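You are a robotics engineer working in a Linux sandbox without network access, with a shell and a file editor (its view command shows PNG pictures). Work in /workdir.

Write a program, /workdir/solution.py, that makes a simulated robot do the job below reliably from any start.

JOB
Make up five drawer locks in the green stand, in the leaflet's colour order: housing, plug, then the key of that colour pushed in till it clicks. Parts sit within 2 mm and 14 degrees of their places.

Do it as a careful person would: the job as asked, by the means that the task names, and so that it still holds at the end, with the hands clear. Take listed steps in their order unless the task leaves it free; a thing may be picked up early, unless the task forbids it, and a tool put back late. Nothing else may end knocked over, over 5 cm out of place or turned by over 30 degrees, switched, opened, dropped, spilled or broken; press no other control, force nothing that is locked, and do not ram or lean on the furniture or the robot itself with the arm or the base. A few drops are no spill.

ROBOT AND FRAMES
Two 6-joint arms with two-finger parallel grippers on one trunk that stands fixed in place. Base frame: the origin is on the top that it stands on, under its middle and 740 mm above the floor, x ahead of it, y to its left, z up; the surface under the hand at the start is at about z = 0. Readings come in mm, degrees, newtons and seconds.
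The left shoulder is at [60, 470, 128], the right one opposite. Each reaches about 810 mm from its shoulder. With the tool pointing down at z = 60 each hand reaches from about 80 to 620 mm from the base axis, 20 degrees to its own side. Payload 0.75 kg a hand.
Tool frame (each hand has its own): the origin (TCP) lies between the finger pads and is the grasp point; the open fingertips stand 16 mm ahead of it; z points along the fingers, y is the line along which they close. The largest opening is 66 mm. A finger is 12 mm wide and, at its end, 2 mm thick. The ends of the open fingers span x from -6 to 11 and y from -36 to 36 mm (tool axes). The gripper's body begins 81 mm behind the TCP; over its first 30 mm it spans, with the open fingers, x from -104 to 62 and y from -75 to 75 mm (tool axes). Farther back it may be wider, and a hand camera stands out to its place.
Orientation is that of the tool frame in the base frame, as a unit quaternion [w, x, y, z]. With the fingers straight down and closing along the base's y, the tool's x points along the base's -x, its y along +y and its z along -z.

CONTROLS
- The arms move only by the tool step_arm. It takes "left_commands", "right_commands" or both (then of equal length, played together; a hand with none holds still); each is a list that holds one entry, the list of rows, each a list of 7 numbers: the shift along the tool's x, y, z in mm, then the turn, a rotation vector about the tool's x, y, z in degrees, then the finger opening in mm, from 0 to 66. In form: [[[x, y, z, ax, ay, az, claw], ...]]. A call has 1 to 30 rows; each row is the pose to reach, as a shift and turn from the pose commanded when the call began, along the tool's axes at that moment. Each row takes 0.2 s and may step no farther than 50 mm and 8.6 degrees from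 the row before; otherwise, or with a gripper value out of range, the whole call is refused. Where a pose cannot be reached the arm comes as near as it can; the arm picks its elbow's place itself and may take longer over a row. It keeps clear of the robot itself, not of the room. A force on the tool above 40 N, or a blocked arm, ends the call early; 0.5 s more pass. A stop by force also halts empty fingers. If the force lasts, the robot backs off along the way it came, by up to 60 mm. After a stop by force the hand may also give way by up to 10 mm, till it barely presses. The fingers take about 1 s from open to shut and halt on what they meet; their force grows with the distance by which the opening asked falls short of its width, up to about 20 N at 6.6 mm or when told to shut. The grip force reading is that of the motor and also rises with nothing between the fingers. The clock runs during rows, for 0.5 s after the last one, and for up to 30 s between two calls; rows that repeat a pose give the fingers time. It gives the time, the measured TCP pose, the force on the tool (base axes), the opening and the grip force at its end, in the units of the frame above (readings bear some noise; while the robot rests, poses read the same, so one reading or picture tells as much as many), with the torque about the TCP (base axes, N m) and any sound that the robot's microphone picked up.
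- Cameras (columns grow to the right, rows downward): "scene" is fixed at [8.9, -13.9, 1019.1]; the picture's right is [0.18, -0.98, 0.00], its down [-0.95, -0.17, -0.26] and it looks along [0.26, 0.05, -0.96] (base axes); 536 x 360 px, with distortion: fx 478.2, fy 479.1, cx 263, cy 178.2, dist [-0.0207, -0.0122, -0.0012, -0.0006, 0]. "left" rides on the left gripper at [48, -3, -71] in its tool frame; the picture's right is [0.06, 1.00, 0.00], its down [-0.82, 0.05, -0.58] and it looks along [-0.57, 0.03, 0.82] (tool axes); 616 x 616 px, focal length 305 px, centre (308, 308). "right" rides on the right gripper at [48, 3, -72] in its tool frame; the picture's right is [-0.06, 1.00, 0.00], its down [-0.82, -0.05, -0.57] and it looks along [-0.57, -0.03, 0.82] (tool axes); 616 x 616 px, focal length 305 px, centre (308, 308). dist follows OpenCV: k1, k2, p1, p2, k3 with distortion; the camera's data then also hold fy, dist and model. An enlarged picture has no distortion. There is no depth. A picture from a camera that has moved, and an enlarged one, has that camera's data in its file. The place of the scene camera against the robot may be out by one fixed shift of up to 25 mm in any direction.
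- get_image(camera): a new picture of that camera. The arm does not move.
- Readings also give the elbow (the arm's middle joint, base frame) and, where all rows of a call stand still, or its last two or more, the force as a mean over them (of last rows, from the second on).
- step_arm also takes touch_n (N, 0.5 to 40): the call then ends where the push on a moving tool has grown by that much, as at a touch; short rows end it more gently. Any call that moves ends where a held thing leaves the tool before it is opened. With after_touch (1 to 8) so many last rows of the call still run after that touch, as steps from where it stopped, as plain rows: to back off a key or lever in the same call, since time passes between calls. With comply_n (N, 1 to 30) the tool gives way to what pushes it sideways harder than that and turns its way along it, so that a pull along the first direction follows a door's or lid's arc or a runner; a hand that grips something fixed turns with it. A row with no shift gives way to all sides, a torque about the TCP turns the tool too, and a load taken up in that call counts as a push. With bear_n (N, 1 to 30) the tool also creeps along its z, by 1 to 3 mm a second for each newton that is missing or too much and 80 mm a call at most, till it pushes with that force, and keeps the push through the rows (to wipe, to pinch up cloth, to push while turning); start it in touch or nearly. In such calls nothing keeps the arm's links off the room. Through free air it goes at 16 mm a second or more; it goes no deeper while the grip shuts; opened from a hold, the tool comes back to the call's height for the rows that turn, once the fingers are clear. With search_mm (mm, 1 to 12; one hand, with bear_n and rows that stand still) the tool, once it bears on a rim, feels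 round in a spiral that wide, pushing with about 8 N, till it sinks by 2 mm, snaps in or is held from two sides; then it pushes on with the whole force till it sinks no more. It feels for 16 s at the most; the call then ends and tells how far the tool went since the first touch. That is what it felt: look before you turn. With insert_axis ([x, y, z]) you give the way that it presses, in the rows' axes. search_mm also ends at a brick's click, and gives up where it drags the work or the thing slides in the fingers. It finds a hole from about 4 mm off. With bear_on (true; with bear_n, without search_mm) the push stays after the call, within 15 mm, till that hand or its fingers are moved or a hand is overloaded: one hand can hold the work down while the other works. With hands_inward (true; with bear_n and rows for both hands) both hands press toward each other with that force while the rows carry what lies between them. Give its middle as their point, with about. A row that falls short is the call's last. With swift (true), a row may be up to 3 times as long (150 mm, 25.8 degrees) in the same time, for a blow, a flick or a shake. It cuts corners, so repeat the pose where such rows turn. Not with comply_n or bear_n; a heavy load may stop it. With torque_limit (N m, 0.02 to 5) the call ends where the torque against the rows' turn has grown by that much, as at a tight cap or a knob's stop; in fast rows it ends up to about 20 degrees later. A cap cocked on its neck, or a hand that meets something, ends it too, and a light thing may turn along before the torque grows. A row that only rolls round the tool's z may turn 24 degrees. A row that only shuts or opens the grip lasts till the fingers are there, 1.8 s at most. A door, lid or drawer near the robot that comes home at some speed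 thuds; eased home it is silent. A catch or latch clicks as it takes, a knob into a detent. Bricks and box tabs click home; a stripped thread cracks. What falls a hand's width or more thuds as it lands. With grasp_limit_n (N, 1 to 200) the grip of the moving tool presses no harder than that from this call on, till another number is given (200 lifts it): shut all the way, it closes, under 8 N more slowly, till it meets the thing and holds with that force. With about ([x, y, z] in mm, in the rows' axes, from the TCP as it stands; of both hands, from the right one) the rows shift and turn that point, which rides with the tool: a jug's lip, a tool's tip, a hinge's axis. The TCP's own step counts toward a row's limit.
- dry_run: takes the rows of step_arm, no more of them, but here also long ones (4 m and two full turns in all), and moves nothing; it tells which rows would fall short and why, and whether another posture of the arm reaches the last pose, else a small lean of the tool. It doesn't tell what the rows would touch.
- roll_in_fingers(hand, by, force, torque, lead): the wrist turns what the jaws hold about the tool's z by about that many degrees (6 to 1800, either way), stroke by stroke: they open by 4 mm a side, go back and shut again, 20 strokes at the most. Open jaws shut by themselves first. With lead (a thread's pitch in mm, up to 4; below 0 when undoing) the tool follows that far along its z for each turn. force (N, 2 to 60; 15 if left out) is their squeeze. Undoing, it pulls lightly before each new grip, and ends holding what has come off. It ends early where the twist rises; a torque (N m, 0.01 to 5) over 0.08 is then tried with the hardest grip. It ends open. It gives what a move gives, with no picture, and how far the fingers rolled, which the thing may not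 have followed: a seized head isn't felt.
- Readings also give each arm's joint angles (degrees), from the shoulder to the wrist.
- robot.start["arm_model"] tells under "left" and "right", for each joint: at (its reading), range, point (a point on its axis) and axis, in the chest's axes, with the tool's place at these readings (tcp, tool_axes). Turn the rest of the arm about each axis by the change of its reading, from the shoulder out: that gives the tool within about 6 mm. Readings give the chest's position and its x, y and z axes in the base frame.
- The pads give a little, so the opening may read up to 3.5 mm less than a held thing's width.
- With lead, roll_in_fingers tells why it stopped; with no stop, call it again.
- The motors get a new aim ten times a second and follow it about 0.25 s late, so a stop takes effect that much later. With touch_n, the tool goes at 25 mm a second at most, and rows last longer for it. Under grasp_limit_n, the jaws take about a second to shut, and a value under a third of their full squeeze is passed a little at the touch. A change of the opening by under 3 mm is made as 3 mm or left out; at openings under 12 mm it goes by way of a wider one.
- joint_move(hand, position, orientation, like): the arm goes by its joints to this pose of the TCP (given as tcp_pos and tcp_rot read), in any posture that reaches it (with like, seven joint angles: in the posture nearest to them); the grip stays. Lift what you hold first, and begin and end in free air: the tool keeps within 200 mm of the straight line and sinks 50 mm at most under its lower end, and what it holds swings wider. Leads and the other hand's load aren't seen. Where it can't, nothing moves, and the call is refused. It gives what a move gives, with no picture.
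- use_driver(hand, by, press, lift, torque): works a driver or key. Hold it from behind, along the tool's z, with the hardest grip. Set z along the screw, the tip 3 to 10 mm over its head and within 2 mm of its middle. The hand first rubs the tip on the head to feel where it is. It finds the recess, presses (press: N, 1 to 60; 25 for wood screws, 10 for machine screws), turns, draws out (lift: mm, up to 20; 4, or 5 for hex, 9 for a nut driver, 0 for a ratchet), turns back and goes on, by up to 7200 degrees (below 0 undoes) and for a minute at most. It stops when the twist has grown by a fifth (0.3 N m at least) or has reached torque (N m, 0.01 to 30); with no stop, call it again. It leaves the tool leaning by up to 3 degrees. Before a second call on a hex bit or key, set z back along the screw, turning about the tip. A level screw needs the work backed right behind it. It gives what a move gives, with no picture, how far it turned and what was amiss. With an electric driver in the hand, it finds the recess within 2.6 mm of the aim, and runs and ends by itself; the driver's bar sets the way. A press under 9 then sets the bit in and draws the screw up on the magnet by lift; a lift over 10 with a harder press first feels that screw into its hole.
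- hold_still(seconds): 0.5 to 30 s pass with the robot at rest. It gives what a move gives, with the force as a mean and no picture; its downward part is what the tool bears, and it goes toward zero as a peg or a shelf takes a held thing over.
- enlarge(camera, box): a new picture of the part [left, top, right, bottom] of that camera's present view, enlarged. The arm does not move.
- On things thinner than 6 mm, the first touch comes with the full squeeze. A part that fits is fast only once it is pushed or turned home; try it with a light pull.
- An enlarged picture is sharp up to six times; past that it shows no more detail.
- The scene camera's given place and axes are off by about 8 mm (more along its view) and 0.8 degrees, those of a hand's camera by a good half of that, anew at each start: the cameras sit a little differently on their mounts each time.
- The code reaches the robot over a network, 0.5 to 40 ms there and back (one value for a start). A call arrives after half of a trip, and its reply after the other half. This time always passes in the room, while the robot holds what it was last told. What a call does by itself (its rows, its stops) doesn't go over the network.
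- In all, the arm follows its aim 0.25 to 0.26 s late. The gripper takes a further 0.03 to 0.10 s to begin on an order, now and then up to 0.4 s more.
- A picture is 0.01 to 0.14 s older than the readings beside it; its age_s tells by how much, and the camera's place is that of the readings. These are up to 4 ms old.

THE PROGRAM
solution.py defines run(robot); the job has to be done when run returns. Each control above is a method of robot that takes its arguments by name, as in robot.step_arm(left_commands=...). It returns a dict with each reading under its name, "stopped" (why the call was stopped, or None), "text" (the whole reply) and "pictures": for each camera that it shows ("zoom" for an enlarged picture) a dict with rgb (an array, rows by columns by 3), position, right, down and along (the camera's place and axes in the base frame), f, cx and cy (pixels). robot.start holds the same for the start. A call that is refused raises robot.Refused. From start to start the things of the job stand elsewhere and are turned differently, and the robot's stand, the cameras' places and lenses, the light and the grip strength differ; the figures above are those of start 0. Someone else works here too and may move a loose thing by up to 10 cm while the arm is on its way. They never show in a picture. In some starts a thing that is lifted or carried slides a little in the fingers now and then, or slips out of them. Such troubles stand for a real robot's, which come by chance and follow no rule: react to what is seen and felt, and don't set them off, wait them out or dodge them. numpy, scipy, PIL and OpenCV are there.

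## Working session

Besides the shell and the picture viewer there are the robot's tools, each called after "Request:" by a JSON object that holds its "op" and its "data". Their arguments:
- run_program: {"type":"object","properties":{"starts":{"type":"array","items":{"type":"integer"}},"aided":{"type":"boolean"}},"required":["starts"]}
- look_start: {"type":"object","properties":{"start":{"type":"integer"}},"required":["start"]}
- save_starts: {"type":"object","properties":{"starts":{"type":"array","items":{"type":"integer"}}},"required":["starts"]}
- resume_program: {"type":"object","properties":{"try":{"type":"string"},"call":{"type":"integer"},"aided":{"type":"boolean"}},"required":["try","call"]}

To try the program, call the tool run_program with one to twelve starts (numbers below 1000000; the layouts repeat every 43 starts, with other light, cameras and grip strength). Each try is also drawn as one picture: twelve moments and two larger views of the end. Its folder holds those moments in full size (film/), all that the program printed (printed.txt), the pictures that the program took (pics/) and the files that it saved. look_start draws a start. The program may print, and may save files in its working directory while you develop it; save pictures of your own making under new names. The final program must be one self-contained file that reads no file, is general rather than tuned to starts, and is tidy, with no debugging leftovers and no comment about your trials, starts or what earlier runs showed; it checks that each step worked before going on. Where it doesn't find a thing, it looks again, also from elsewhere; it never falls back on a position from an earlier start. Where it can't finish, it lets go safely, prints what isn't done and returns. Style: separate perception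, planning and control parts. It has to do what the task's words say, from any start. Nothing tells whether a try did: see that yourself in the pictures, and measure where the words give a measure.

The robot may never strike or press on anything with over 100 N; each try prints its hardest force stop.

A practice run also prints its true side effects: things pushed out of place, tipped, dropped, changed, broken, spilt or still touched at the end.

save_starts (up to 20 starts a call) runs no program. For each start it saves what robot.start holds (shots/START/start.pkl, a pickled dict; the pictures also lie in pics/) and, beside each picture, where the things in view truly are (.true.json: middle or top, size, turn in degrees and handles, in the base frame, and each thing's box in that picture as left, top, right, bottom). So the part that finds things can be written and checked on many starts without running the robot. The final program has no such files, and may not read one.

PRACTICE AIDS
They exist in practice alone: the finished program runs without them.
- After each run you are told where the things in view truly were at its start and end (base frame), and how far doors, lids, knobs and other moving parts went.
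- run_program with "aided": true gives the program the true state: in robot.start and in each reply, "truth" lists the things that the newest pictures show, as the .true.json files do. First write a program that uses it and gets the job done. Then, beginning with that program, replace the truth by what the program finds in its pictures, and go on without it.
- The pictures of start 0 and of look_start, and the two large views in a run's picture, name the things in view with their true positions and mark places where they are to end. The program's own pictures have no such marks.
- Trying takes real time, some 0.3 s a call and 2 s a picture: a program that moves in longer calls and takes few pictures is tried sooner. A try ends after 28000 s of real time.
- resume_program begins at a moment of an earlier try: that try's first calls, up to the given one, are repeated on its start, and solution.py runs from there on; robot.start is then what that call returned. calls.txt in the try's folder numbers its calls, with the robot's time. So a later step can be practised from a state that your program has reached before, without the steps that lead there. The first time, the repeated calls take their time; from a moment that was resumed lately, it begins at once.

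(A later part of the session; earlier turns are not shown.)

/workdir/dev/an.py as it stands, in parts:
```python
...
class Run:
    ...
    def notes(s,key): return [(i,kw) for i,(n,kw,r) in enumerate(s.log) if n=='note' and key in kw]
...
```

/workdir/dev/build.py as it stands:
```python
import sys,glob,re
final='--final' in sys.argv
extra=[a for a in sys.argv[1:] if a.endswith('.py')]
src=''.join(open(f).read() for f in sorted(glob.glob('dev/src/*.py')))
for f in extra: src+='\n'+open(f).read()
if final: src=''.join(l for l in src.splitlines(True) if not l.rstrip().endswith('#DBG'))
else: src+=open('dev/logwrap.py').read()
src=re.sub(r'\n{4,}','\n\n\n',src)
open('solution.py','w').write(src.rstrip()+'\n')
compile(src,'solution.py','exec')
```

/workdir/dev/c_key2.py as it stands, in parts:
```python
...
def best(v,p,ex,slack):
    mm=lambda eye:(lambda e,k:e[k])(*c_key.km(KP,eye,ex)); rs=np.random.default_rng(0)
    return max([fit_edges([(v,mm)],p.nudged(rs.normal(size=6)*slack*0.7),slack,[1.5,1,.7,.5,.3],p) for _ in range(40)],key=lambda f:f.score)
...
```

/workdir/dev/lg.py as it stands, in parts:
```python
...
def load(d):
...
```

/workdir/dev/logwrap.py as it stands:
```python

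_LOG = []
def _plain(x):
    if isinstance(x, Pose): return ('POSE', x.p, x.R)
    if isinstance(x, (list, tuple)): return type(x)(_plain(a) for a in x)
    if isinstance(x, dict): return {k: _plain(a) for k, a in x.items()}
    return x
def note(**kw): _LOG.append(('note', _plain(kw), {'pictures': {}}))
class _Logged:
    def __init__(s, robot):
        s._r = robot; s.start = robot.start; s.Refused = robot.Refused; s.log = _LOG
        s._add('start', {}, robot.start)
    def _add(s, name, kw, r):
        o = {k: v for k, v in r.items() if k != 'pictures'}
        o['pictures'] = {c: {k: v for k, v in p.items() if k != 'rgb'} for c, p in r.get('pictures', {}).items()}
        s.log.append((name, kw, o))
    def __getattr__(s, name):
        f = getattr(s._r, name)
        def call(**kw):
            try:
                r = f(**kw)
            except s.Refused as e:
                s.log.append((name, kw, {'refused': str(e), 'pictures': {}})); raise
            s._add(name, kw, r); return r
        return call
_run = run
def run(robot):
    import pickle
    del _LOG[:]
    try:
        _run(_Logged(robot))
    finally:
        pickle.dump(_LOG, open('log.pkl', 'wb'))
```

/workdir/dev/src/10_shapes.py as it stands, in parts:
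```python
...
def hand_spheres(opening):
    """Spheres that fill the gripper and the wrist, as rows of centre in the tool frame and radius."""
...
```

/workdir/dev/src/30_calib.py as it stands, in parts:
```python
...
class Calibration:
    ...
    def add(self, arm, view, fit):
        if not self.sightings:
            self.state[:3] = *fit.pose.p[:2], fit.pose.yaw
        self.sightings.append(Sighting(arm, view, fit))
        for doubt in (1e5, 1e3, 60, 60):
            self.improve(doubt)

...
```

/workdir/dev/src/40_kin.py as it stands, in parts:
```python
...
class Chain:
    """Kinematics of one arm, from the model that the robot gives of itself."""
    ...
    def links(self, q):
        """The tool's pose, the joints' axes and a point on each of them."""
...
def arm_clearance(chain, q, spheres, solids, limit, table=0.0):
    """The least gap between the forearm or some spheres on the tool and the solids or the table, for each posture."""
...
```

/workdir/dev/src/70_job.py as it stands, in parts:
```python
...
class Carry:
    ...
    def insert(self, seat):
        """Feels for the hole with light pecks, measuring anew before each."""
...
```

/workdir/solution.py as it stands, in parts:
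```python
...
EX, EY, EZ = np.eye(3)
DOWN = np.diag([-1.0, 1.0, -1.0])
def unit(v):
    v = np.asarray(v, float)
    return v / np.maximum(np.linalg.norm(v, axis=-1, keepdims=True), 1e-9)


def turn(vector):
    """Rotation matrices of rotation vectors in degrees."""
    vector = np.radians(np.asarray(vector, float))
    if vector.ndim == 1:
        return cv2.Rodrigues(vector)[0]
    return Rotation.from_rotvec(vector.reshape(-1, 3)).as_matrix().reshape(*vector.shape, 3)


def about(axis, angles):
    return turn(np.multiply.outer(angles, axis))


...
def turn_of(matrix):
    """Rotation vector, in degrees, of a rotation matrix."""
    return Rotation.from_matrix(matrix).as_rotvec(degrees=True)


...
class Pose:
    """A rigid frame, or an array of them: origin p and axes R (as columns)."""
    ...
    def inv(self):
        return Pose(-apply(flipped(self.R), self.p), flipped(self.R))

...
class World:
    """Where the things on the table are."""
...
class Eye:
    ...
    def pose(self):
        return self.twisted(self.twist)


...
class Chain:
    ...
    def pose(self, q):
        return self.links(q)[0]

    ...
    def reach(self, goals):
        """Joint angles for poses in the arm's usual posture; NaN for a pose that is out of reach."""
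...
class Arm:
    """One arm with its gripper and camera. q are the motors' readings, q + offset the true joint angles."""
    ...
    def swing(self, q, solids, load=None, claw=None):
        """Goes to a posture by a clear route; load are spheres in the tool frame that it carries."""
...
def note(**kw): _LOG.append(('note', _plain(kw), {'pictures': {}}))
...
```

```bash
cd /workdir; export OMP_NUM_THREADS=1 OPENBLAS_NUM_THREADS=1; cat > dev/t32.py <<'E'
from an import *
R=Run('019_start1'); n=0
for i,(nm,kw,r) in enumerate(R.log):
    t=r.get('text','')
    if 'out of reach' in t or 'would meet' in t:
        n+=1
        if n<3 or n%40==0: print(i,[l for l in t.splitlines() if 'reach' in l or 'meet' in l][0][:300], r['left_tcp_pos'],r['left_joint angles'],r['left_elbow'])
print(n)
print(R.log[0][2].keys()); print(R.log[0][2]['arm_model']['left'])
for i,(nm,kw,r) in enumerate(R.log):
    if nm=='step_arm': print(r.keys()); print(r['text']); break
E
python3 dev/t32.py; python3 dev/tl.py 019_start1 0 1500| cut -c1-250 | head -24
```

```text
397 left hand out of reach, approached as far as the arm can: row 1 (row 1: the arm would meet the robot's body; short by 3.0 mm and 0.0 degrees) [168.7, 365.7, 44.3] [44.7, -29.5, 0.0, 155.1, -0.8, 53.8, 25.8] [-8.1, 537.2, 419.1]
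399 left hand out of reach, approached as far as the arm can: row 1 (row 1: the arm would meet the robot's body; short by 5.0 mm and 0.0 degrees) [168.5, 366.3, 43.5] [44.6, -29.2, 0.0, 155.1, -0.8, 53.7, 25.4] [-6.8, 535.9, 419.0]
9821 left hand out of reach, approached as far as the arm can: row 1 (row 1: the arm would meet the robot's body; short by 10.0 mm and 1.0 degrees) [167.1, 364.6, 65.4] [56.4, -28.7, 0.0, 150.4, -10.0, 63.4, 131.7] [9.0, 547.1, 420.0]
51
dict_keys(['stopped', 'text', 'time_s', 'left_tcp_pos', 'left_tcp_rot', 'left_contact_force', 'left_moment', 'left_grip_width', 'left_finger_force', 'left_joint angles', 'left_elbow', 'right_tcp_pos', 'right_tcp_rot', 'right_contact_force', 'right_moment', 'right_grip_width', 'right_finger_force', 'right_joint angles', 'right_elbow', 'chest position', 'chest axes', 'arm_model', 'pictures'])
{'at': [11.82, -7.34, 0.0, 93.99, -0.08, 94.25, 11.73], 'range': [[-175.0, 175.0], [-104.0, 70.0], [0.0, 0.0], [2.0, 178.0], [-175.0, 175.0], [-105.0, 126.0], [-175.0, 175.0]], 'point': [[60.0, 470.0, -48.0], [60.0, 470.0, 0.0], [60.0, 470.0, 0.0], [80.3, 465.8, 305.2], [275.7, 424.9, 316.9], [373.4, 404.4, 322.8], [371.9, 404.9, 218.0]], 'axis': [[0.0, 0.0, -1.0], [0.2048, 0.9788, 0.0], [0.0, 0.0, 0.0], [0.2048, 0.9788, 0.0], [-0.9771, 0.2044, -0.0586], [0.2047, 0.9788, 0.0014], [0.0149, -0.0046, 0.9999]], 'slides': [False, False, False, False, False, False, False], 'tcp': [370.5, 405.3, 123.0], 'tool_axes': [[-0.9999, 0.0007, 0.0141], [0.0007, 1.0, 0.0046], [-0.0141, 0.0046, -0.9999]]}
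dict_keys(['stopped', 'text', 'time_s', 'left_tcp_pos', 'left_tcp_rot', 'left_contact_force', 'left_moment', 'left_grip_width', 'left_finger_force', 'left_joint angles', 'left_elbow', 'right_tcp_pos', 'right_tcp_rot', 'right_contact_force', 'right_moment', 'right_grip_width', 'right_finger_force', 'right_joint angles', 'right_elbow', "right joints allow a turn about the tool's z of", 'chest position', 'chest axes', 'pictures'])
time_s: 1.8
left_tcp_pos: [370.5, 405.7, 250.9]
left_tcp_rot: [-0.007, 0.0, 1.0, 0.004]
left_contact_force: [1.3, 0.5, 0.9]
left_moment: [-0.07, 0.05, 0.02]
left_grip_width: 66.0
left_finger_force: 0.1
left_joint angles: [11.8, -7.4, 0.0, 94.0, -0.2, 94.2, 11.7]
left_elbow: [80.0, 465.9, 433.1]
right_tcp_pos: [268.8, -478.9, 241.2]
right_tcp_rot: [0.005, -0.002, 1.0, 0.0]
right_contact_force: [4.9, 0.1, 1.5]
right_moment: [-0.02, -0.16, -0.04]
right_grip_width: 66.0
right_finger_force: 0.0
right_joint angles: [-2.4, -28.8, 0.0, 114.7, 0.0, 93.5, -2.7]
right_elbow: [-32.0, -466.2, 420.0]
right joints allow a turn about the tool's z of: [170.0, -170.0]
chest position: [0.2, -0.0, 128.1]
chest axes: [[1.0, 0.0, 0.0], [0.0, 1.0, 0.0], [0.0, 0.0, 1.0]]

274 SURVEY 15 parts 3 boards 
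275 c83 t103 PICK housing l c46 (427.4 396.6 24.0) lean5 saw[hg80/1] 
285 c85 t135 PICK housing l c34 (427.9 397.4 24.0) lean0 2nd63(-0.4 0.0 0.8) g(-0.1 -0.2 -0.6) H45 SEAT c45 H69 S69 H69 S70 peck-0.2(0.7 -0.8) H71 S69 peck5.7(0.2 -0.5) drv7.0 S72 IN78/88(0.1 -0.1 -0.1 -0.5) 
365 c126 t179 PICK housing l c55 (160.2 370.2 24.0) lean5 saw[hw79/1 hb80/61 h-37/59] 
388 c128 t183 PICK housing l c42 (160.8 371.1 24.0) lean1 2nd72(-0.1 0.1 0.3) 
409 !!the way down to a housing is blocked 
558 SURVEY 11 parts 3 boards 
559 c177 t218 PICK housing l c43 (392.8 353.8 24.0) lean0 S63 saw[hb84/3] 
572 c180 t247 PICK housing l c32 (390.9 356.1 24.0) lean1 2nd67(0.2 0.1 1.1) g(-0.4 0.7 0.2) H63 SEAT c44 H69 S74 H71 S75 peck0.1(0.0 -0.3) H74 S76 peck5.6(0.6 0.3) drv5.8 S73 IN74/76(-0.1 -0.1 0.1 0.2) 
649 c219 t287 PICK housing l c43 (210.2 332.2 24.0) lean0 S71 saw[hw86/3] 
663 c221 t291 PICK housing l c31 (209.5 334.8 24.0) lean1 2nd78(-0.1 0.1 0.9) g(-0.2 -0.6 0.5) H57 SEAT c41 H71 S74 H70 S75 peck5.9(-0.2 0.1) drv3.9 S73 IN73/76(-0.1 -0.0 0.1 0.7) 
728 c254 t325 PICK housing l c42 (177.8 200.4 24.0) lean1 S56 saw[hr80/1 pr80/42] 
746 c256 t328 PICK housing l c30 (178.4 201.7 24.0) lean0 2nd71(0.1 -0.0 0.1) g(-0.0 -0.0 -0.6) H53 SEAT c44 H71 S74 H73 S75 peck5.1(-0.6 -0.6) drv7.4 S69 IN72/73(0.0 0.3 -0.3 0.1) 
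978 SURVEY 12 parts 3 boards 
979 c325 t386 PICK housing l c62 (160.2 371.0 24.0) lean10 saw[hy81/1] 
993 c328 t415 PICK housing l c50 (161.0 370.9 24.0) lean10 2nd66(0.0 0.0 0.5) 
1014 !!the way down to a housing is blocked 
1186 SURVEY 11 parts 3 boards 
1187 c377 t452 PICK housing l c71 (160.8 370.2 24.0) lean5 saw[hy84/1 k-35/50] 
1209 c381 t488 PICK housing l c58 (161.2 370.7 24.0) lean9 2nd74(0.0 -0.1 0.7) 
1230 !!the way down to a housing is blocked 
1367 SURVEY 8 parts 3 boards 
```

```bash
cd /workdir; cat > dev/x8.py <<'E'


def run(robot):
    rng = np.random.default_rng(1)
    arm = Arm(robot, "left")
    world = World([arm.chain.points[0], (60, -470, 0)])
    out = []
    for centre, park, count in (((60, 470), (240, 380, 200), 420), ((0, 0), (200, 130, 200), 160)):
        arm.swing(arm.chain.reach(Pose(park, DOWN)), world.robot)
        n = 0
        while n < count:
            r, az = rng.uniform(100, 230) if centre[0] else rng.uniform(60, 200), np.radians(rng.uniform(-110, 40) if centre[0] else rng.uniform(-30, 90))
            p = np.r_[centre[0] + r * np.cos(az), centre[1] + r * np.sin(az), 14]
            R = turn(rng.uniform(0, 50) * unit(np.r_[rng.normal(size=2), 0])) @ about(EZ, rng.uniform(-180, 180)) @ DOWN
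            goals = Pose(p + np.outer(np.arange(150, -1, -10.0), EZ), R)
            q = arm.chain.reach(goals)
            if not np.all(np.isfinite(q)):
                continue
            n += 1
            way = arm.q + np.linspace(0, 1, 11)[1:-1, None] * (q[0] - arm.q)
            steps = arm.chain.pose(arm.q + arm.lag).inv() * arm.chain.pose(np.vstack([way, q]))
            rows = np.c_[steps.p, turn_of(steps.R), np.full(len(steps), 32.0)].tolist()
            try:
                text = robot.dry_run(left_commands=[rows])["text"]
            except robot.Refused as e:
                text = "REFUSED " + str(e)
            note(probe=q, text=text)
E
python3 dev/build.py dev/x8.py; grep -n "^def run" solution.py
```

```text
2069:def run(robot):
2077:def run(robot):
2128:def run(robot):
```

Request:
{"op": "run_program", "data": {"starts": [0]}}

```text
start 0: the program ran to its end; ended at 13 s after 582 calls; force stops 0; side effects: none; picture: runs/020_start0/film.png
truly, at the start (base frame, mm): drawer lock housing middle [330.0, 357.0, 12.0], turned 151.0 degrees; green-capped plug middle [205.0, 242.0, 17.0], turned -175.0 degrees; drawer lock housing middle [198.0, 320.0, 12.0], turned -170.0 degrees; blue-capped plug middle [414.0, -18.0, 17.0], turned -106.0 degrees; drawer lock housing middle [376.0, -60.0, 12.0], turned -88.0 degrees; white-capped plug middle [436.0, -111.0, 17.0], turned 31.0 degrees; drawer lock housing middle [249.0, -1.0, 12.0], turned -19.0 degrees; red-capped plug middle [213.0, 4.0, 17.0], turned -97.0 degrees; drawer lock housing middle [449.0, 51.0, 12.0], turned 14.0 degrees; yellow-capped plug middle [239.0, 264.0, 17.0], turned -106.0 degrees; green key middle [326.0, -330.0, 31.0], turned -83.0 degrees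; blue key middle [339.0, -437.0, 31.0], turned -83.0 degrees; white key middle [330.0, -366.0, 31.0], turned -83.0 degrees; red key middle [321.0, -295.0, 31.0], turned -83.0 degrees; yellow key middle [335.0, -402.0, 31.0], turned -83.0 degrees; shell board middle [285.0, 210.0, 6.0], turned -90.0 degrees
truly, at the end (base frame, mm): drawer lock housing middle [330.0, 357.0, 12.0], turned 151.0 degrees; green-capped plug middle [205.0, 242.0, 17.0], turned -175.0 degrees; drawer lock housing middle [198.0, 320.0, 12.0], turned -170.0 degrees; blue-capped plug middle [414.0, -18.0, 17.0], turned -106.0 degrees; drawer lock housing middle [376.0, -60.0, 12.0], turned -88.0 degrees; white-capped plug middle [436.0, -111.0, 17.0], turned 31.0 degrees; drawer lock housing middle [249.0, -1.0, 12.0], turned -19.0 degrees; red-capped plug middle [213.0, 4.0, 17.0], turned -97.0 degrees; drawer lock housing middle [449.0, 51.0, 12.0], turned 14.0 degrees; yellow-capped plug middle [239.0, 264.0, 17.0], turned -106.0 degrees; green key middle [326.0, -330.0, 31.0], turned -83.0 degrees; blue key middle [339.0, -437.0, 31.0], turned -83.0 degrees; white key middle [330.0, -366.0, 31.0], turned -83.0 degrees; red key middle [321.0, -295.0, 31.0], turned -83.0 degrees; yellow key middle [335.0, -402.0, 31.0], turned -83.0 degrees; shell board middle [285.0, 210.0, 6.0], turned -90.0 degrees
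```

```bash
cd /workdir; export OMP_NUM_THREADS=1 OPENBLAS_NUM_THREADS=1; cat > dev/t33.py <<'E'
from an import *
import re,collections
R=Run('020_start0'); N=[kw for i,kw in R.notes('probe')]
c=collections.Counter(re.sub(r'[\d.]+','#',k['text'])[:260] for k in N)
for t,n in c.most_common(12): print(n,t)
print([k['text'] for k in N if 'body' in k['text']][3])
E
python3 dev/t33.py
```

```text
267 every row is in reach
37 left hand would fall short: row #, #, #, #, #, #, #, #, # (row #: the arm would meet the robot's body; short by # mm and # degrees; no clear posture reaches the last pose from here)
20 left hand would fall short: row #, #, #, #, #, #, #, # (row #: the arm would meet the robot's body; short by # mm and # degrees; no clear posture reaches the last pose from here)
18 left hand would fall short: row #, #, #, #, #, #, #, #, #, #, #, #, #, #, #, # (row #: joint # at its end (# is at the shoulder); short by # mm and # degrees; another posture of the arm reaches the last pose)
16 left hand would fall short: row #, #, #, #, #, #, #, #, #, #, #, #, #, #, #, #, # (row #: joint # at its end (# is at the shoulder); short by # mm and # degrees; another posture of the arm reaches the last pose)
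15 left hand would fall short: row #, #, #, #, #, #, #, #, #, # (row #: the arm would meet the robot's body; short by # mm and # degrees; no clear posture reaches the last pose from here)
12 left hand would fall short: row #, #, #, #, #, #, #, #, #, #, #, #, #, #, #, #, #, # (row #: joint # at its end (# is at the shoulder); short by # mm and # degrees; another posture of the arm reaches the last pose)
11 left hand would fall short: row #, #, #, #, #, #, # (row #: the arm would meet the robot's body; short by # mm and # degrees; no clear posture reaches the last pose from here)
11 left hand would fall short: row #, #, #, #, #, #, #, #, #, #, # (row #: the arm would meet the robot's body; short by # mm and # degrees; no clear posture reaches the last pose from here)
6 left hand would fall short: row # (row #: the arm would meet the robot's body; short by # mm and # degrees; no clear posture reaches the last pose from here; it does with the tool turned by [-#, #, -#] degrees about the base axes)
5 left hand would fall short: row #, #, # (row #: the arm would meet the robot's body; short by # mm and # degrees; no clear posture reaches the last pose from here; it does with the tool turned by [-#, #, #] degrees about the base axes)
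5 left hand would fall short: row #, #, #, #, # (row #: the arm would meet the robot's body; short by # mm and # degrees; no clear posture reaches the last pose from here; it does with the tool turned by [#, #, #] degrees about the base axes)
left hand would fall short: row 19, 20, 21, 22, 23, 24, 25 (row 19: the arm would meet the robot's body; short by 5.0 mm and 0.0 degrees; no clear posture reaches the last pose from here)
```

```bash
cd /workdir; export OMP_NUM_THREADS=1 OPENBLAS_NUM_THREADS=1; cat > dev/t33.py <<'E'
from an import *
import re,collections
R=Run('020_start0'); N=[kw for i,kw in R.notes('probe')]
ch=Chain(R.log[0][2],'left')
Q=[];Y=[];G=[]
for n,k in enumerate(N):
    t=k['text']; q=k['probe']
    if 'every row' in t: Q+=list(q); Y+=[0]*16; G+=[n]*16; continue
    m=re.search(r'short: row ([\d, ]+) \(row (\d+): (.*?);',t)
    if not m: continue
    rows=[int(a) for a in m[1].split(',')]
    if 'body' not in m[3] or min(rows)<=9: continue
    f=min(rows)-10
    Q+=list(q[:f+1]); Y+=[0]*f+[1]; G+=[n]*(f+1)
Q=np.array(Q);Y=np.array(Y);G=np.array(G); pickle.dump((Q,Y,G),open('dev/self.pkl','wb'))
print(len(Y),Y.sum(),Y[G>=420].sum())
W=World([(60,470,0),(60,-470,0)]); sp=hand_spheres(32.)
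tool=ch.pose(Q)
for name,sel in (('base',G<420),('mast',G>=420)):
    gaps=arm_clearance(ch,Q[sel],sp,W.robot,80.,table=-200); y=Y[sel]
    print(name,'gap of hits',np.percentile(gaps[y==1],[0,5,25,50,75,95,100]).round(),'free',np.percentile(gaps[y==0],[0,1,5,25,50]).round())
sel=(G<420)&(Y==1)
r=np.hypot(*(tool.p[:,:2]-[60,470]).T)
for i in np.nonzero(sel)[0][np.argsort(-r[sel])][::5]: print('r%.0f z%.0f'%(r[i],tool.p[i,2]),Q[i].round(),'rw%.0f'%np.hypot(*(tool[i]((0,0,-150))[:2]-[60,470])))
E
python3 dev/t33.py
```

```text
6561 236 47
base gap of hits [-18.  -3.  12.  23.  31.  43.  57.] free [-12.  12.  24.  46.  68.]
mast gap of hits [-64. -56. -43. -28. -12.   5.   8.] free [-64. -57. -31.  -4.  24.]
r230 z44 [ 74. -28. 161.   8.  17. 138.] rw155
r218 z64 [-20. -39. 164. -27.  22. -53.] rw131
r204 z44 [ 18. -33. 161.  -5.  28. 117.] rw144
r189 z14 [ -3. -19. 156.   0.  35. -70.] rw168
r180 z74 [ 31. -34. 166.  55.  63. -26.] rw112
r176 z24 [ 60. -35. 168. -29.  28.  -2.] rw115
r170 z44 [ 69. -32. 159.  24.  46. 112.] rw137
r166 z74 [-41. -21. 152.  36.  71.  32.] rw164
r165 z104 [ 53. -34. 156.  42.  76. 149.] rw132
r162 z44 [  37.   -8.  149.   31.   69. -158.] rw189
r160 z54 [126. -14. 159. -45.  69. 129.] rw144
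r158 z84 [-74. -46. 161.  35.  63.  60.] rw106
r155 z64 [  57.  -26.  154.   29.   66. -101.] rw153
r150 z34 [ 77. -28. 156.  -2.  51. -21.] rw148
r148 z74 [ -18.  -34.  154.   22.   65. -152.] rw141
r144 z94 [-43. -37. 149.   6.  69. 116.] rw145
r142 z94 [ 56. -36. 150. -20.  73. -55.] rw142
r140 z94 [ 99. -60. 160. -12.  60. -53.] rw83
r138 z94 [ 20. -39. 151.  13.  70.  38.] rw135
r137 z94 [-66. -22. 146.  22.  82.  24.] rw174
r136 z74 [155. -32. 157. -31.  72.  91.] rw128
r133 z94 [ 90. -39. 150.   1.  71. 110.] rw136
r132 z94 [ -26.  -38.  149.    2.   72. -132.] rw141
r129 z54 [ 40. -36. 157.   0.  60. 169.] rw129
r127 z94 [-26. -41. 151.  -0.  72. 100.] rw129
r125 z94 [ 77. -43. 152.  -1.  71. -25.] rw123
r122 z84 [ 43. -13. 140.  -4.  85. -15.] rw203
r121 z94 [   0.  -44.  152.   -0.   72. -123.] rw122
r118 z104 [ 39. -56. 155. -15.  73. 134.] rw89
r116 z104 [103. -52. 153.  -5.  73.  71.] rw101
r114 z104 [ 94. -59. 156.  -8.  72. 123.] rw81
r113 z94 [ 43. -45. 152.  -3.  74. -66.] rw115
r111 z84 [ 57. -19. 144.   8.  83.  73.] rw179
r109 z94 [122. -54. 156. -14.  74.  42.] rw90
r106 z94 [ -15.  -44.  153.   -9.   77. -101.] rw114
r105 z84 [108. -23. 146.  -7.  82. -69.] rw166
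r103 z104 [ 52. -24. 145.  12.  89. -24.] rw166
r102 z124 [113. -22. 145. -21.  97. 116.] rw166
```

```bash
cd /workdir; export OMP_NUM_THREADS=1 OPENBLAS_NUM_THREADS=1; cat > dev/t34.py <<'E'
from an import *
from scipy.optimize import minimize
R=Run('020_start0'); ch=Chain(R.log[0][2],'left')
Q,Y,G=pickle.load(open('dev/self.pkl','rb')); s=G<420; Q,Y=Q[s],Y[s]
tool,axes,pts=ch.links(Q)
def seg(P,a,b):
    d=b-a; t=np.clip(((P-a)*d).sum(-1)/(d*d).sum(-1),0,1); return np.linalg.norm(P-a-t[...,None]*d,axis=-1)
def rep(name,d):
    print('%-28s hits'%name,np.percentile(d[Y==1],[0,10,50,90,100]).round(),'free',np.percentile(d[Y==0],[0,.5,2,10]).round())
for z1 in (60,128):
  for za,zb in ((0,-200),(-60,-200),(-100,-200),(-150,-200)):
    P=tool(np.outer(np.linspace(za,zb,12),EZ)); rep('axis %d..%d col%d'%(za,zb,z1),seg(P,np.array([60,470,0.]),np.array([60,470.,z1])).min(1))
P=tool(np.outer(np.linspace(0,-200,12),EZ)); rep('upper',seg(P,pts[:,1:2],pts[:,2:3]).min(1))
sp=hand_spheres(32.)
for z1 in (20,60,128):
  d=seg(tool(sp[:,:3]),np.array([60,470,0.]),np.array([60,470.,z1]))-sp[:,3]; rep('spheres col%d'%z1,d.min(1))
d=seg(tool(sp[:,:3]),pts[:,1:2],pts[:,2:3])-sp[:,3]; rep('spheres upper',d.min(1))
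E
python3 dev/t34.py
```

```text
axis 0..-200 col60           hits [106. 115. 139. 168. 191.] free [109. 118. 126. 144.]
axis -60..-200 col60         hits [129. 143. 160. 178. 191.] free [133. 146. 154. 172.]
axis -100..-200 col60        hits [135. 160. 180. 199. 226.] free [139. 159. 172. 192.]
axis -150..-200 col60        hits [135. 180. 212. 241. 273.] free [139. 173. 193. 219.]
axis 0..-200 col128          hits [ 91. 105. 130. 159. 173.] free [ 95. 103. 107. 127.]
axis -60..-200 col128        hits [ 91. 110. 138. 167. 177.] free [ 95. 113. 122. 143.]
axis -100..-200 col128       hits [101. 122. 147. 178. 206.] free [106. 122. 135. 156.]
axis -150..-200 col128       hits [109. 141. 167. 206. 246.] free [106. 131. 152. 177.]
upper                        hits [ 90. 106. 132. 161. 190.] free [ 94. 103. 107. 127.]
spheres col20                hits [ 88. 103. 118. 133. 144.] free [ 96. 108. 116. 130.]
spheres col60                hits [ 61.  81.  96. 113. 131.] free [ 67.  85.  93. 109.]
spheres col128               hits [ 24.  43.  71.  97. 115.] free [29. 45. 57. 79.]
spheres upper                hits [ 24.  40.  69.  97. 119.] free [28. 43. 53. 76.]
```

```bash
cd /workdir; export OMP_NUM_THREADS=1 OPENBLAS_NUM_THREADS=1; cat > dev/t34.py <<'E'
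from an import *
from scipy.optimize import minimize
R=Run('020_start0'); ch=Chain(R.log[0][2],'left')
Q,Y,G=pickle.load(open('dev/self.pkl','rb')); s=G<420; Q,Y=Q[s],Y[s]
tool,axes,pts=ch.links(Q)
keep=(Q[:,2]>125); Q,Y,tool=Q[keep],Y[keep],tool[keep]; print(len(Y),Y.sum())
def cyl(P,Rb,H):
    a=np.hypot(P[...,0]-60,P[...,1]-470)-Rb; b=P[...,2]-H
    return np.hypot(np.maximum(a,0),np.maximum(b,0))+np.minimum(np.maximum(a,b),0)
def gap(x):
    S=x[2:].reshape(-1,4); return (cyl(tool(S[:,:3]),x[0],x[1])-S[:,3]).min(1)
def loss(x):
    g=gap(x)/3; return (np.logaddexp(0,g[Y==1])).sum()*3+np.logaddexp(0,-g[Y==0]).sum()
rng=np.random.default_rng(0); best=[]
for k in range(10):
    x=np.r_[rng.uniform(40,110),rng.uniform(40,130),np.ravel([(0,0,0,30),(0,0,-80,50),(0,0,-170,50),(50,0,-75,30),(-80,0,-110,30),(0,60,-85,30),(0,-60,-85,30)])+rng.normal(size=28)*8]
    r=minimize(loss,x,method='L-BFGS-B',options=dict(maxiter=150)); best.append((r.fun,r.x))
best.sort(key=lambda a:a[0])
for f,x in best[:3]:
    g=gap(x); S=x[2:].reshape(-1,4); w=(cyl(tool(S[:,:3]),x[0],x[1])-S[:,3]).argmin(1)
    print(round(f),x[:2].round(),S.round().tolist(),np.bincount(w[Y==1],minlength=7)); print('hits',np.percentile(g[Y==1],[0,10,50,90,100]).round(),'free',np.percentile(g[Y==0],[0,.5,2,10]).round())
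E
python3 dev/t34.py
```

```text
4429 189
633 [94. 81.] [[-2.0, 34.0, -10.0, 35.0], [-3.0, -27.0, -27.0, 47.0], [-6.0, 8.0, -169.0, 54.0], [58.0, -0.0, -85.0, 19.0], [-66.0, -18.0, -159.0, 86.0], [-1.0, 35.0, -72.0, 53.0], [-8.0, -58.0, -96.0, 41.0]] [66 78  1  9  9 20  6]
hits [-25. -13.  -6.   5.  26.] free [-15.  -7.  -2.   8.]
637 [94. 82.] [[-1.0, 34.0, -10.0, 34.0], [-3.0, -27.0, -27.0, 47.0], [2.0, -3.0, -174.0, 43.0], [49.0, -3.0, -96.0, 31.0], [-66.0, -18.0, -158.0, 86.0], [-2.0, 34.0, -72.0, 54.0], [-8.0, -58.0, -96.0, 40.0]] [65 77  0 12  9 21  5]
hits [-24. -13.  -5.   5.  27.] free [-14.  -7.  -2.   8.]
648 [92. 82.] [[-2.0, 35.0, -12.0, 36.0], [-20.0, -31.0, -114.0, 69.0], [18.0, 7.0, -203.0, 63.0], [67.0, 2.0, -84.0, 16.0], [-74.0, -25.0, -189.0, 107.0], [0.0, 38.0, -72.0, 52.0], [-2.0, -27.0, -28.0, 49.0]] [66  7  1  9  8 20 78]
hits [-25. -13.  -6.   5.  26.] free [-15.  -7.  -2.   9.]
```

```bash
cd /workdir; export OMP_NUM_THREADS=1 OPENBLAS_NUM_THREADS=1; cat > dev/t35.py <<'E'
from an import *
from scipy.optimize import minimize
R=Run('020_start0'); ch=Chain(R.log[0][2],'left')
Q,Y,G=pickle.load(open('dev/self.pkl','rb')); s=G<420; Q,Y,G=Q[s],Y[s],G[s]
tool,axes,pts=ch.links(Q)
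d=tool.p[:,:2]-[60,470]; r=np.hypot(*d.T); out=np.c_[unit(d),0*r]
az=np.degrees(np.arctan2(d[:,1],d[:,0]))
lean=np.degrees(np.arcsin((-tool.R[:,:,2]*out).sum(1))); ya=np.degrees(np.arccos(np.abs((tool.R[:,:,1]*out).sum(1))))
last=[np.nonzero(G==g)[0][-1] for g in np.unique(G)]
for i in sorted(last,key=lambda i:r[i]):
    if r[i]<165 and tool.p[i,2]<35: print('r%.0f az%.0f z%.0f out%.0f y%.0f %s'%(r[i],az[i],tool.p[i,2],lean[i],ya[i],'HIT' if Y[i] else ''),end=' | ')
keep=(Q[:,2]>125); Q,Y,tool=Q[keep],Y[keep],tool[keep]
def cyl(P,Rb,H):
    a=np.hypot(P[...,0]-60,P[...,1]-470)-Rb; b=P[...,2]-H
    return np.hypot(np.maximum(a,0),np.maximum(b,0))+np.minimum(np.maximum(a,b),0)
print()
for o in (32.,66.):
  sp=hand_spheres(o); P=tool(sp[:,:3])
  def gap(x): return (cyl(P,x[0],x[1])-sp[:,3]).min(1)-x[2]
  def loss(x):
    g=gap(x)/4; return (np.logaddexp(0,g[Y==1])).sum()*3+np.logaddexp(0,-g[Y==0]).sum()
  x=minimize(loss,[100,90,10],method='Nelder-Mead').x; g=gap(x); print(o,x.round(),loss(x),'hits',np.percentile(g[Y==1],[0,10,50,90,100]).round(),'free',np.percentile(g[Y==0],[0,.5,2,10]).round())
E
python3 dev/t35.py; python3 - <<'E'
import glob,json,numpy as np
L=[]
for k in range(43):
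    S=set()
    for f in glob.glob('/workdir/shots/%d/pics/*.true.json'%k):
        for t in json.load(open(f))['things']:
            if 'housing' in t['name'] or 'capped' in t['name'] or t['name'].endswith(' key'):
                for b in (470,-470):
                    r=np.hypot(t['centre'][0]-60,t['centre'][1]-b)
                    if r<185: S.add((round(r),k,t['name'][-7:],tuple(np.round(t['centre']).astype(int).tolist()),round(t['tilt'])))
    L+=S
print(sorted(L))
E
```

```text
r124 az-77 z14 out7 y82 HIT | r129 az16 z14 out30 y87  | r133 az-79 z14 out14 y85  | r135 az-6 z14 out15 y84  | r137 az7 z14 out11 y83  | r138 az7 z34 out1 y86 HIT | r139 az-58 z14 out25 y79  | r143 az-32 z14 out38 y71  | r144 az-44 z14 out-2 y81 HIT | r146 az-48 z14 out18 y75  | r146 az-88 z14 out26 y26  | r147 az-69 z14 out35 y55  | r147 az22 z14 out6 y76  | r149 az-42 z14 out36 y59  | r149 az-90 z14 out38 y50  | r150 az-44 z34 out10 y51 HIT | r150 az-9 z14 out2 y73 HIT | r150 az-75 z34 out-1 y66 HIT | r150 az9 z14 out19 y67  | r152 az-93 z14 out27 y27  | r153 az-88 z14 out8 y76  | r153 az-65 z14 out33 y74  | r154 az38 z14 out35 y47  | r155 az-66 z14 out-4 y61  | r155 az-11 z14 out3 y90  | r156 az27 z14 out-2 y58 HIT | r157 az-99 z14 out20 y66  | r159 az14 z14 out35 y38  | r159 az-84 z14 out5 y49  | r159 az-80 z14 out11 y83  | r161 az-19 z34 out5 y39 HIT | r161 az-8 z24 out10 y21 HIT | r161 az21 z34 out-0 y46 HIT | r162 az-78 z14 out12 y24  | r162 az-103 z14 out-1 y47  | r162 az-29 z14 out-1 y87 HIT | r162 az18 z14 out-3 y70 HIT | r163 az-9 z14 out10 y43 HIT | r165 az-31 z14 out0 y74  | 
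32.0 [110.  86.   1.] 829.7215735384691 hits [-27. -16.  -3.   8.  38.] free [-25. -11.  -4.   8.]
66.0 [96. 78. 10.] 640.6055404936059 hits [-24. -13.  -5.   5.  41.] free [-20.  -7.  -1.   9.]
[(128, 4, 'ed plug', (121, 358, 17), 0), (129, 5, 'housing', (107, 350, 12), 0), (133, 30, 'ed plug', (162, 384, 17), 0), (134, 31, 'ed plug', (150, 371, 7), 87), (138, 6, 'ed plug', (132, 352, 7), 87), (142, 4, 'ed plug', (189, 410, 7), 90), (146, 1, 'housing', (166, 370, 12), 0), (147, 17, 'ed plug', (111, 332, 7), 87), (148, 6, 'ed plug', (206, 443, 17), 0), (150, 31, 'ed plug', (201, 418, 7), 87), (151, 15, 'housing', (144, 345, 12), 0), (153, 1, 'lue key', (129, -334, 31), 0), (154, 13, 'ed plug', (185, 380, 17), 0), (154, 17, 'lue key', (59, -316, 31), 0), (157, 20, 'ed plug', (140, 335, 17), 0), (159, 26, 'low key', (212, -425, 31), 0), (159, 26, 'lue key', (219, -461, 31), 0), (163, 31, 'housing', (124, 320, 12), 0), (163, 34, 'housing', (212, 411, 12), 0), (164, 27, 'housing', (219, 428, 12), 0), (164, 39, 'ite key', (194, -376, 31), 0), (165, 7, 'lue key', (194, -373, 31), 0), (165, 39, 'low key', (213, -407, 31), 0), (166, 26, 'ite key', (205, -390, 31), 0), (167, 28, 'lue key', (183, -357, 31), 0), (167, 42, 'lue key', (221, -424, 31), 0), (168, 22, 'housing', (224, 432, 12), 0), (169, 39, 'een key', (175, -346, 31), 0), (170, 22, 'ed plug', (162, 334, 17), 0), (170, 31, 'lue key', (164, -336, 31), 0), (173, 10, 'housing', (233, 470, 12), 0), (175, 39, 'lue key', (232, -438, 31), 0), (178, 5, 'ed plug', (64, 292, 17), 0), (180, 26, 'een key', (198, -355, 31), 0), (181, 36, 'ed plug', (211, 370, 17), 0), (183, 7, 'ed plug', (241, 440, 17), 0), (183, 39, 'red key', (157, -315, 31), 0), (184, 42, 'low key', (225, -388, 31), 0), (185, 17, 'low key', (79, -286, 31), 0), (185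, 41, 'ed plug', (216, 371, 17), 0)]
```

```bash
cd /workdir; export OMP_NUM_THREADS=1 OPENBLAS_NUM_THREADS=1; cat > dev/t36.py <<'E'
from an import *
from scipy.optimize import minimize
R=Run('020_start0'); ch=Chain(R.log[0][2],'left')
Q,Y,G=pickle.load(open('dev/self.pkl','rb')); s=(G<420)&(Q[:,2]>125); Q,Y,G=Q[s],Y[s],G[s]
tool,axes,pts=ch.links(Q)
def box(P,c,h,r=0):
    o=np.abs(P-c)-h; return np.linalg.norm(np.maximum(o,0),axis=-1)+np.minimum(o.max(-1),0)-r
def cyl(P,Rb,H):
    a=np.hypot(P[...,0]-60,P[...,1]-470)-Rb; b=P[...,2]-H
    return np.hypot(np.maximum(a,0),np.maximum(b,0))+np.minimum(np.maximum(a,b),0)
sp=hand_spheres(66.); sp=np.vstack([sp[:156][(sp[:156,2]>10)|(sp[:156,2]==0)|(sp[:156,2]==-45)|(sp[:156,2]==-18)],sp[156:]]); P=tool(sp[:,:3]); print(len(sp))
def fit(name,gap,x0):
    def loss(x):
        g=gap(x)/3; return (np.logaddexp(0,g[Y==1])).sum()*3+np.logaddexp(0,-g[Y==0]).sum()
    x=minimize(loss,x0,method='Powell',options=dict(maxfev=500)).x; g=gap(x); print(name,x.round(),round(loss(x)),'hits',np.percentile(g[Y==1],[0,10,50,90,100]).round(),'free',np.percentile(g[Y==0],[0,.5,2,10]).round()); return x,g
x,g=fit('box',lambda x:(box(P,np.array([60+x[0],470+x[1],0]),x[2:5],x[5])-sp[:,3]).min(1),[0,0,80,80,70,15])
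x,g=fit('cyl',lambda x:(cyl(P,x[0],x[1])-x[2]-sp[:,3]).min(1),[96,78,10])
d=tool.p[:,:2]-[60,470]; az=np.degrees(np.arctan2(d[:,1],d[:,0]))
for i in np.nonzero((Y==1)&(g>8))[0]: print('az%.0f z%.0f g%.0f'%(az[i],tool.p[i,2],g[i]),Q[i].round())
for i in np.nonzero((Y==0)&(g<-12))[0]: print('free az%.0f z%.0f g%.0f'%(az[i],tool.p[i,2],g[i]),Q[i].round())
E
python3 dev/t36.py
```

```text
81
box [ 4. -7. 79. 70. 75. 15.] 912 hits [-25. -14.  -5.   7.  38.] free [-19. -10.  -4.   8.]
cyl [97. 78. 10.] 706 hits [-25. -13.  -5.   5.  41.] free [-21.  -7.  -2.   9.]
az-100 z114 g16 [158. -24. 150. -26.  95. 112.]
az-104 z104 g9 [ 53. -34. 156.  42.  76. 149.]
az-15 z134 g35 [-53. -47. 155.  36.  93.  58.]
az38 z64 g9 [-37.   2. 136.  -0.  88.   1.]
az-8 z144 g41 [ 81. -39. 152. -32. 101. -82.]
az36 z94 g8 [-43. -37. 149.   6.  69. 116.]
az-1 z124 g16 [ 69. -50. 158. -40.  88. -33.]
az-62 z124 g29 [124. -42. 153. -30.  92.  99.]
az-16 z114 g10 [ 67. -50. 155. -27.  84. -65.]
az-84 z74 g21 [ 56. -40. 158.  27.  56. 152.]
az-69 z124 g20 [113. -22. 145. -21.  97. 116.]
az32 z84 g9 [-38. -24. 144.   5.  72.  77.]
free az-29 z54 g-17 [-18. -28. 166.  60.  53. -66.]
free az-44 z24 g-12 [ 24. -24. 158.  19.  51. -42.]
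free az-85 z84 g-12 [ 31. -37. 164.  53.  65. -22.]
free az-66 z14 g-16 [ 76. -24. 160. -11.  42. -12.]
free az-45 z44 g-13 [ 60. -41. 165. -23.  35.  -8.]
free az-45 z34 g-21 [ 60. -38. 167. -26.  32.  -6.]
free az-11 z14 g-12 [ 16. -19. 156.  -5.  46.   8.]
```

```bash
cd /workdir; export OMP_NUM_THREADS=1 OPENBLAS_NUM_THREADS=1; python3 dev/tl.py 019_start8 721 760 -v; python3 - <<'E'
import sys; sys.path.insert(0,'dev')
from an import *
R=Run('019_start8')
for i in range(733,756):
    n,kw,r=R.log[i]
    if n=='step_arm': print(i,np.round(kw['left_commands'][0][-1],1),r['left_tcp_pos'],r['left_joint angles'],r['left_grip_width'],[l for l in r['text'].splitlines() if 'reach' in l])
E
```

```text
721 c293 t394 PICK plug l c131 (248.4 -38.7 7.9) lean44 S82(1.4 1.2 -0.1) saw[pb69/4] 
732 c295 t402 PICK plug l c134 (251.4 -37.2 6.6) lean41 
   cr(0.3 3.9 2.0) F(-0.2 -0.7 2.1) sh-3.8 
   cr(-0.8 2.5 -4.2) F(-1.6 7.0 1.1) sh-4.2 2nd63(-0.1 -0.2 0.1) 
   cr(-1.5 -1.5 5.1) F(-2.0 9.4 1.3) sh0.8 
   cr(-1.3 0.8 -1.4) F(-1.0 1.8 5.4) sh-1.5 g(10.5 3.7 -0.3) H58(-3.0 0.1 4.1 1.0 5.1 0.1) REST(170.0 -180.0 33.0) c111 H57(-0.1 -0.5 0.2 0.2 0.1 0.2) 
733 [-8.9 -0.5 10.4  0.9 -3.2 -1.4 23.8] [238.0, -44.4, 38.3] [84.2, 48.8, 0.0, 58.4, -39.3, 83.0, -70.8] 24.3 []
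734 [-10.2  -5.6  10.1   1.    0.2   0.8  23.8] [237.3, -39.4, 25.5] [84.2, 49.3, 0.0, 59.9, -39.2, 82.2, -69.9] 24.3 []
736 [-1.9  5.1  0.6 -0.9  0.2 -0.5 23.8] [236.2, -40.7, 19.2] [84.4, 50.1, 0.0, 59.8, -39.5, 81.7, -69.4] 24.3 []
741 [-2.5  3.6  4.8 -0.4 -0.6 -1.  23.8] [235.3, -44.9, 15.0] [84.4, 51.0, 0.0, 58.6, -39.1, 81.4, -69.0] 24.3 []
743 [-4.7 -8.1 11.2  1.2  0.6  0.9 23.8] [235.5, -42.5, 8.4] [84.6, 51.0, 0.0, 60.5, -40.2, 80.2, -68.3] 24.3 []
745 [ 3.5  0.8  1.3  0.5 -0.5 -0.3 23.8] [235.4, -42.1, 8.5] [84.5, 51.1, 0.0, 60.0, -39.5, 80.6, -68.6] 24.7 []
746 [ 4.6  3.2  1.4 -0.6  0.3 -0.8 23.8] [235.7, -42.9, 8.6] [84.4, 51.1, 0.0, 59.9, -39.5, 80.5, -68.5] 25.1 []
747 [ 12.5   3.8 -10.5  -1.1  -0.3  -1.4  23.8] [249.7, -38.8, 9.3] [82.9, 51.1, 0.0, 59.9, -39.7, 80.2, -68.0] 24.3 []
749 [-0. -0. -0.  0. -0.  0.  0.] [249.6, -38.9, 9.5] [82.9, 51.0, 0.0, 59.9, -39.6, 80.2, -68.0] 12.2 []
750 [ 12.9  -0.2 -22.4   0.1  -0.3   0.1   0. ] [247.3, -38.7, 29.6] [83.1, 49.4, 0.0, 58.9, -39.2, 82.6, -70.1] 12.2 []
751 [ 13.9   0.1 -17.   -0.   -0.1   0.1   0. ] [247.3, -38.9, 51.1] [83.2, 47.9, 0.0, 57.7, -39.0, 84.8, -72.0] 12.2 []
```

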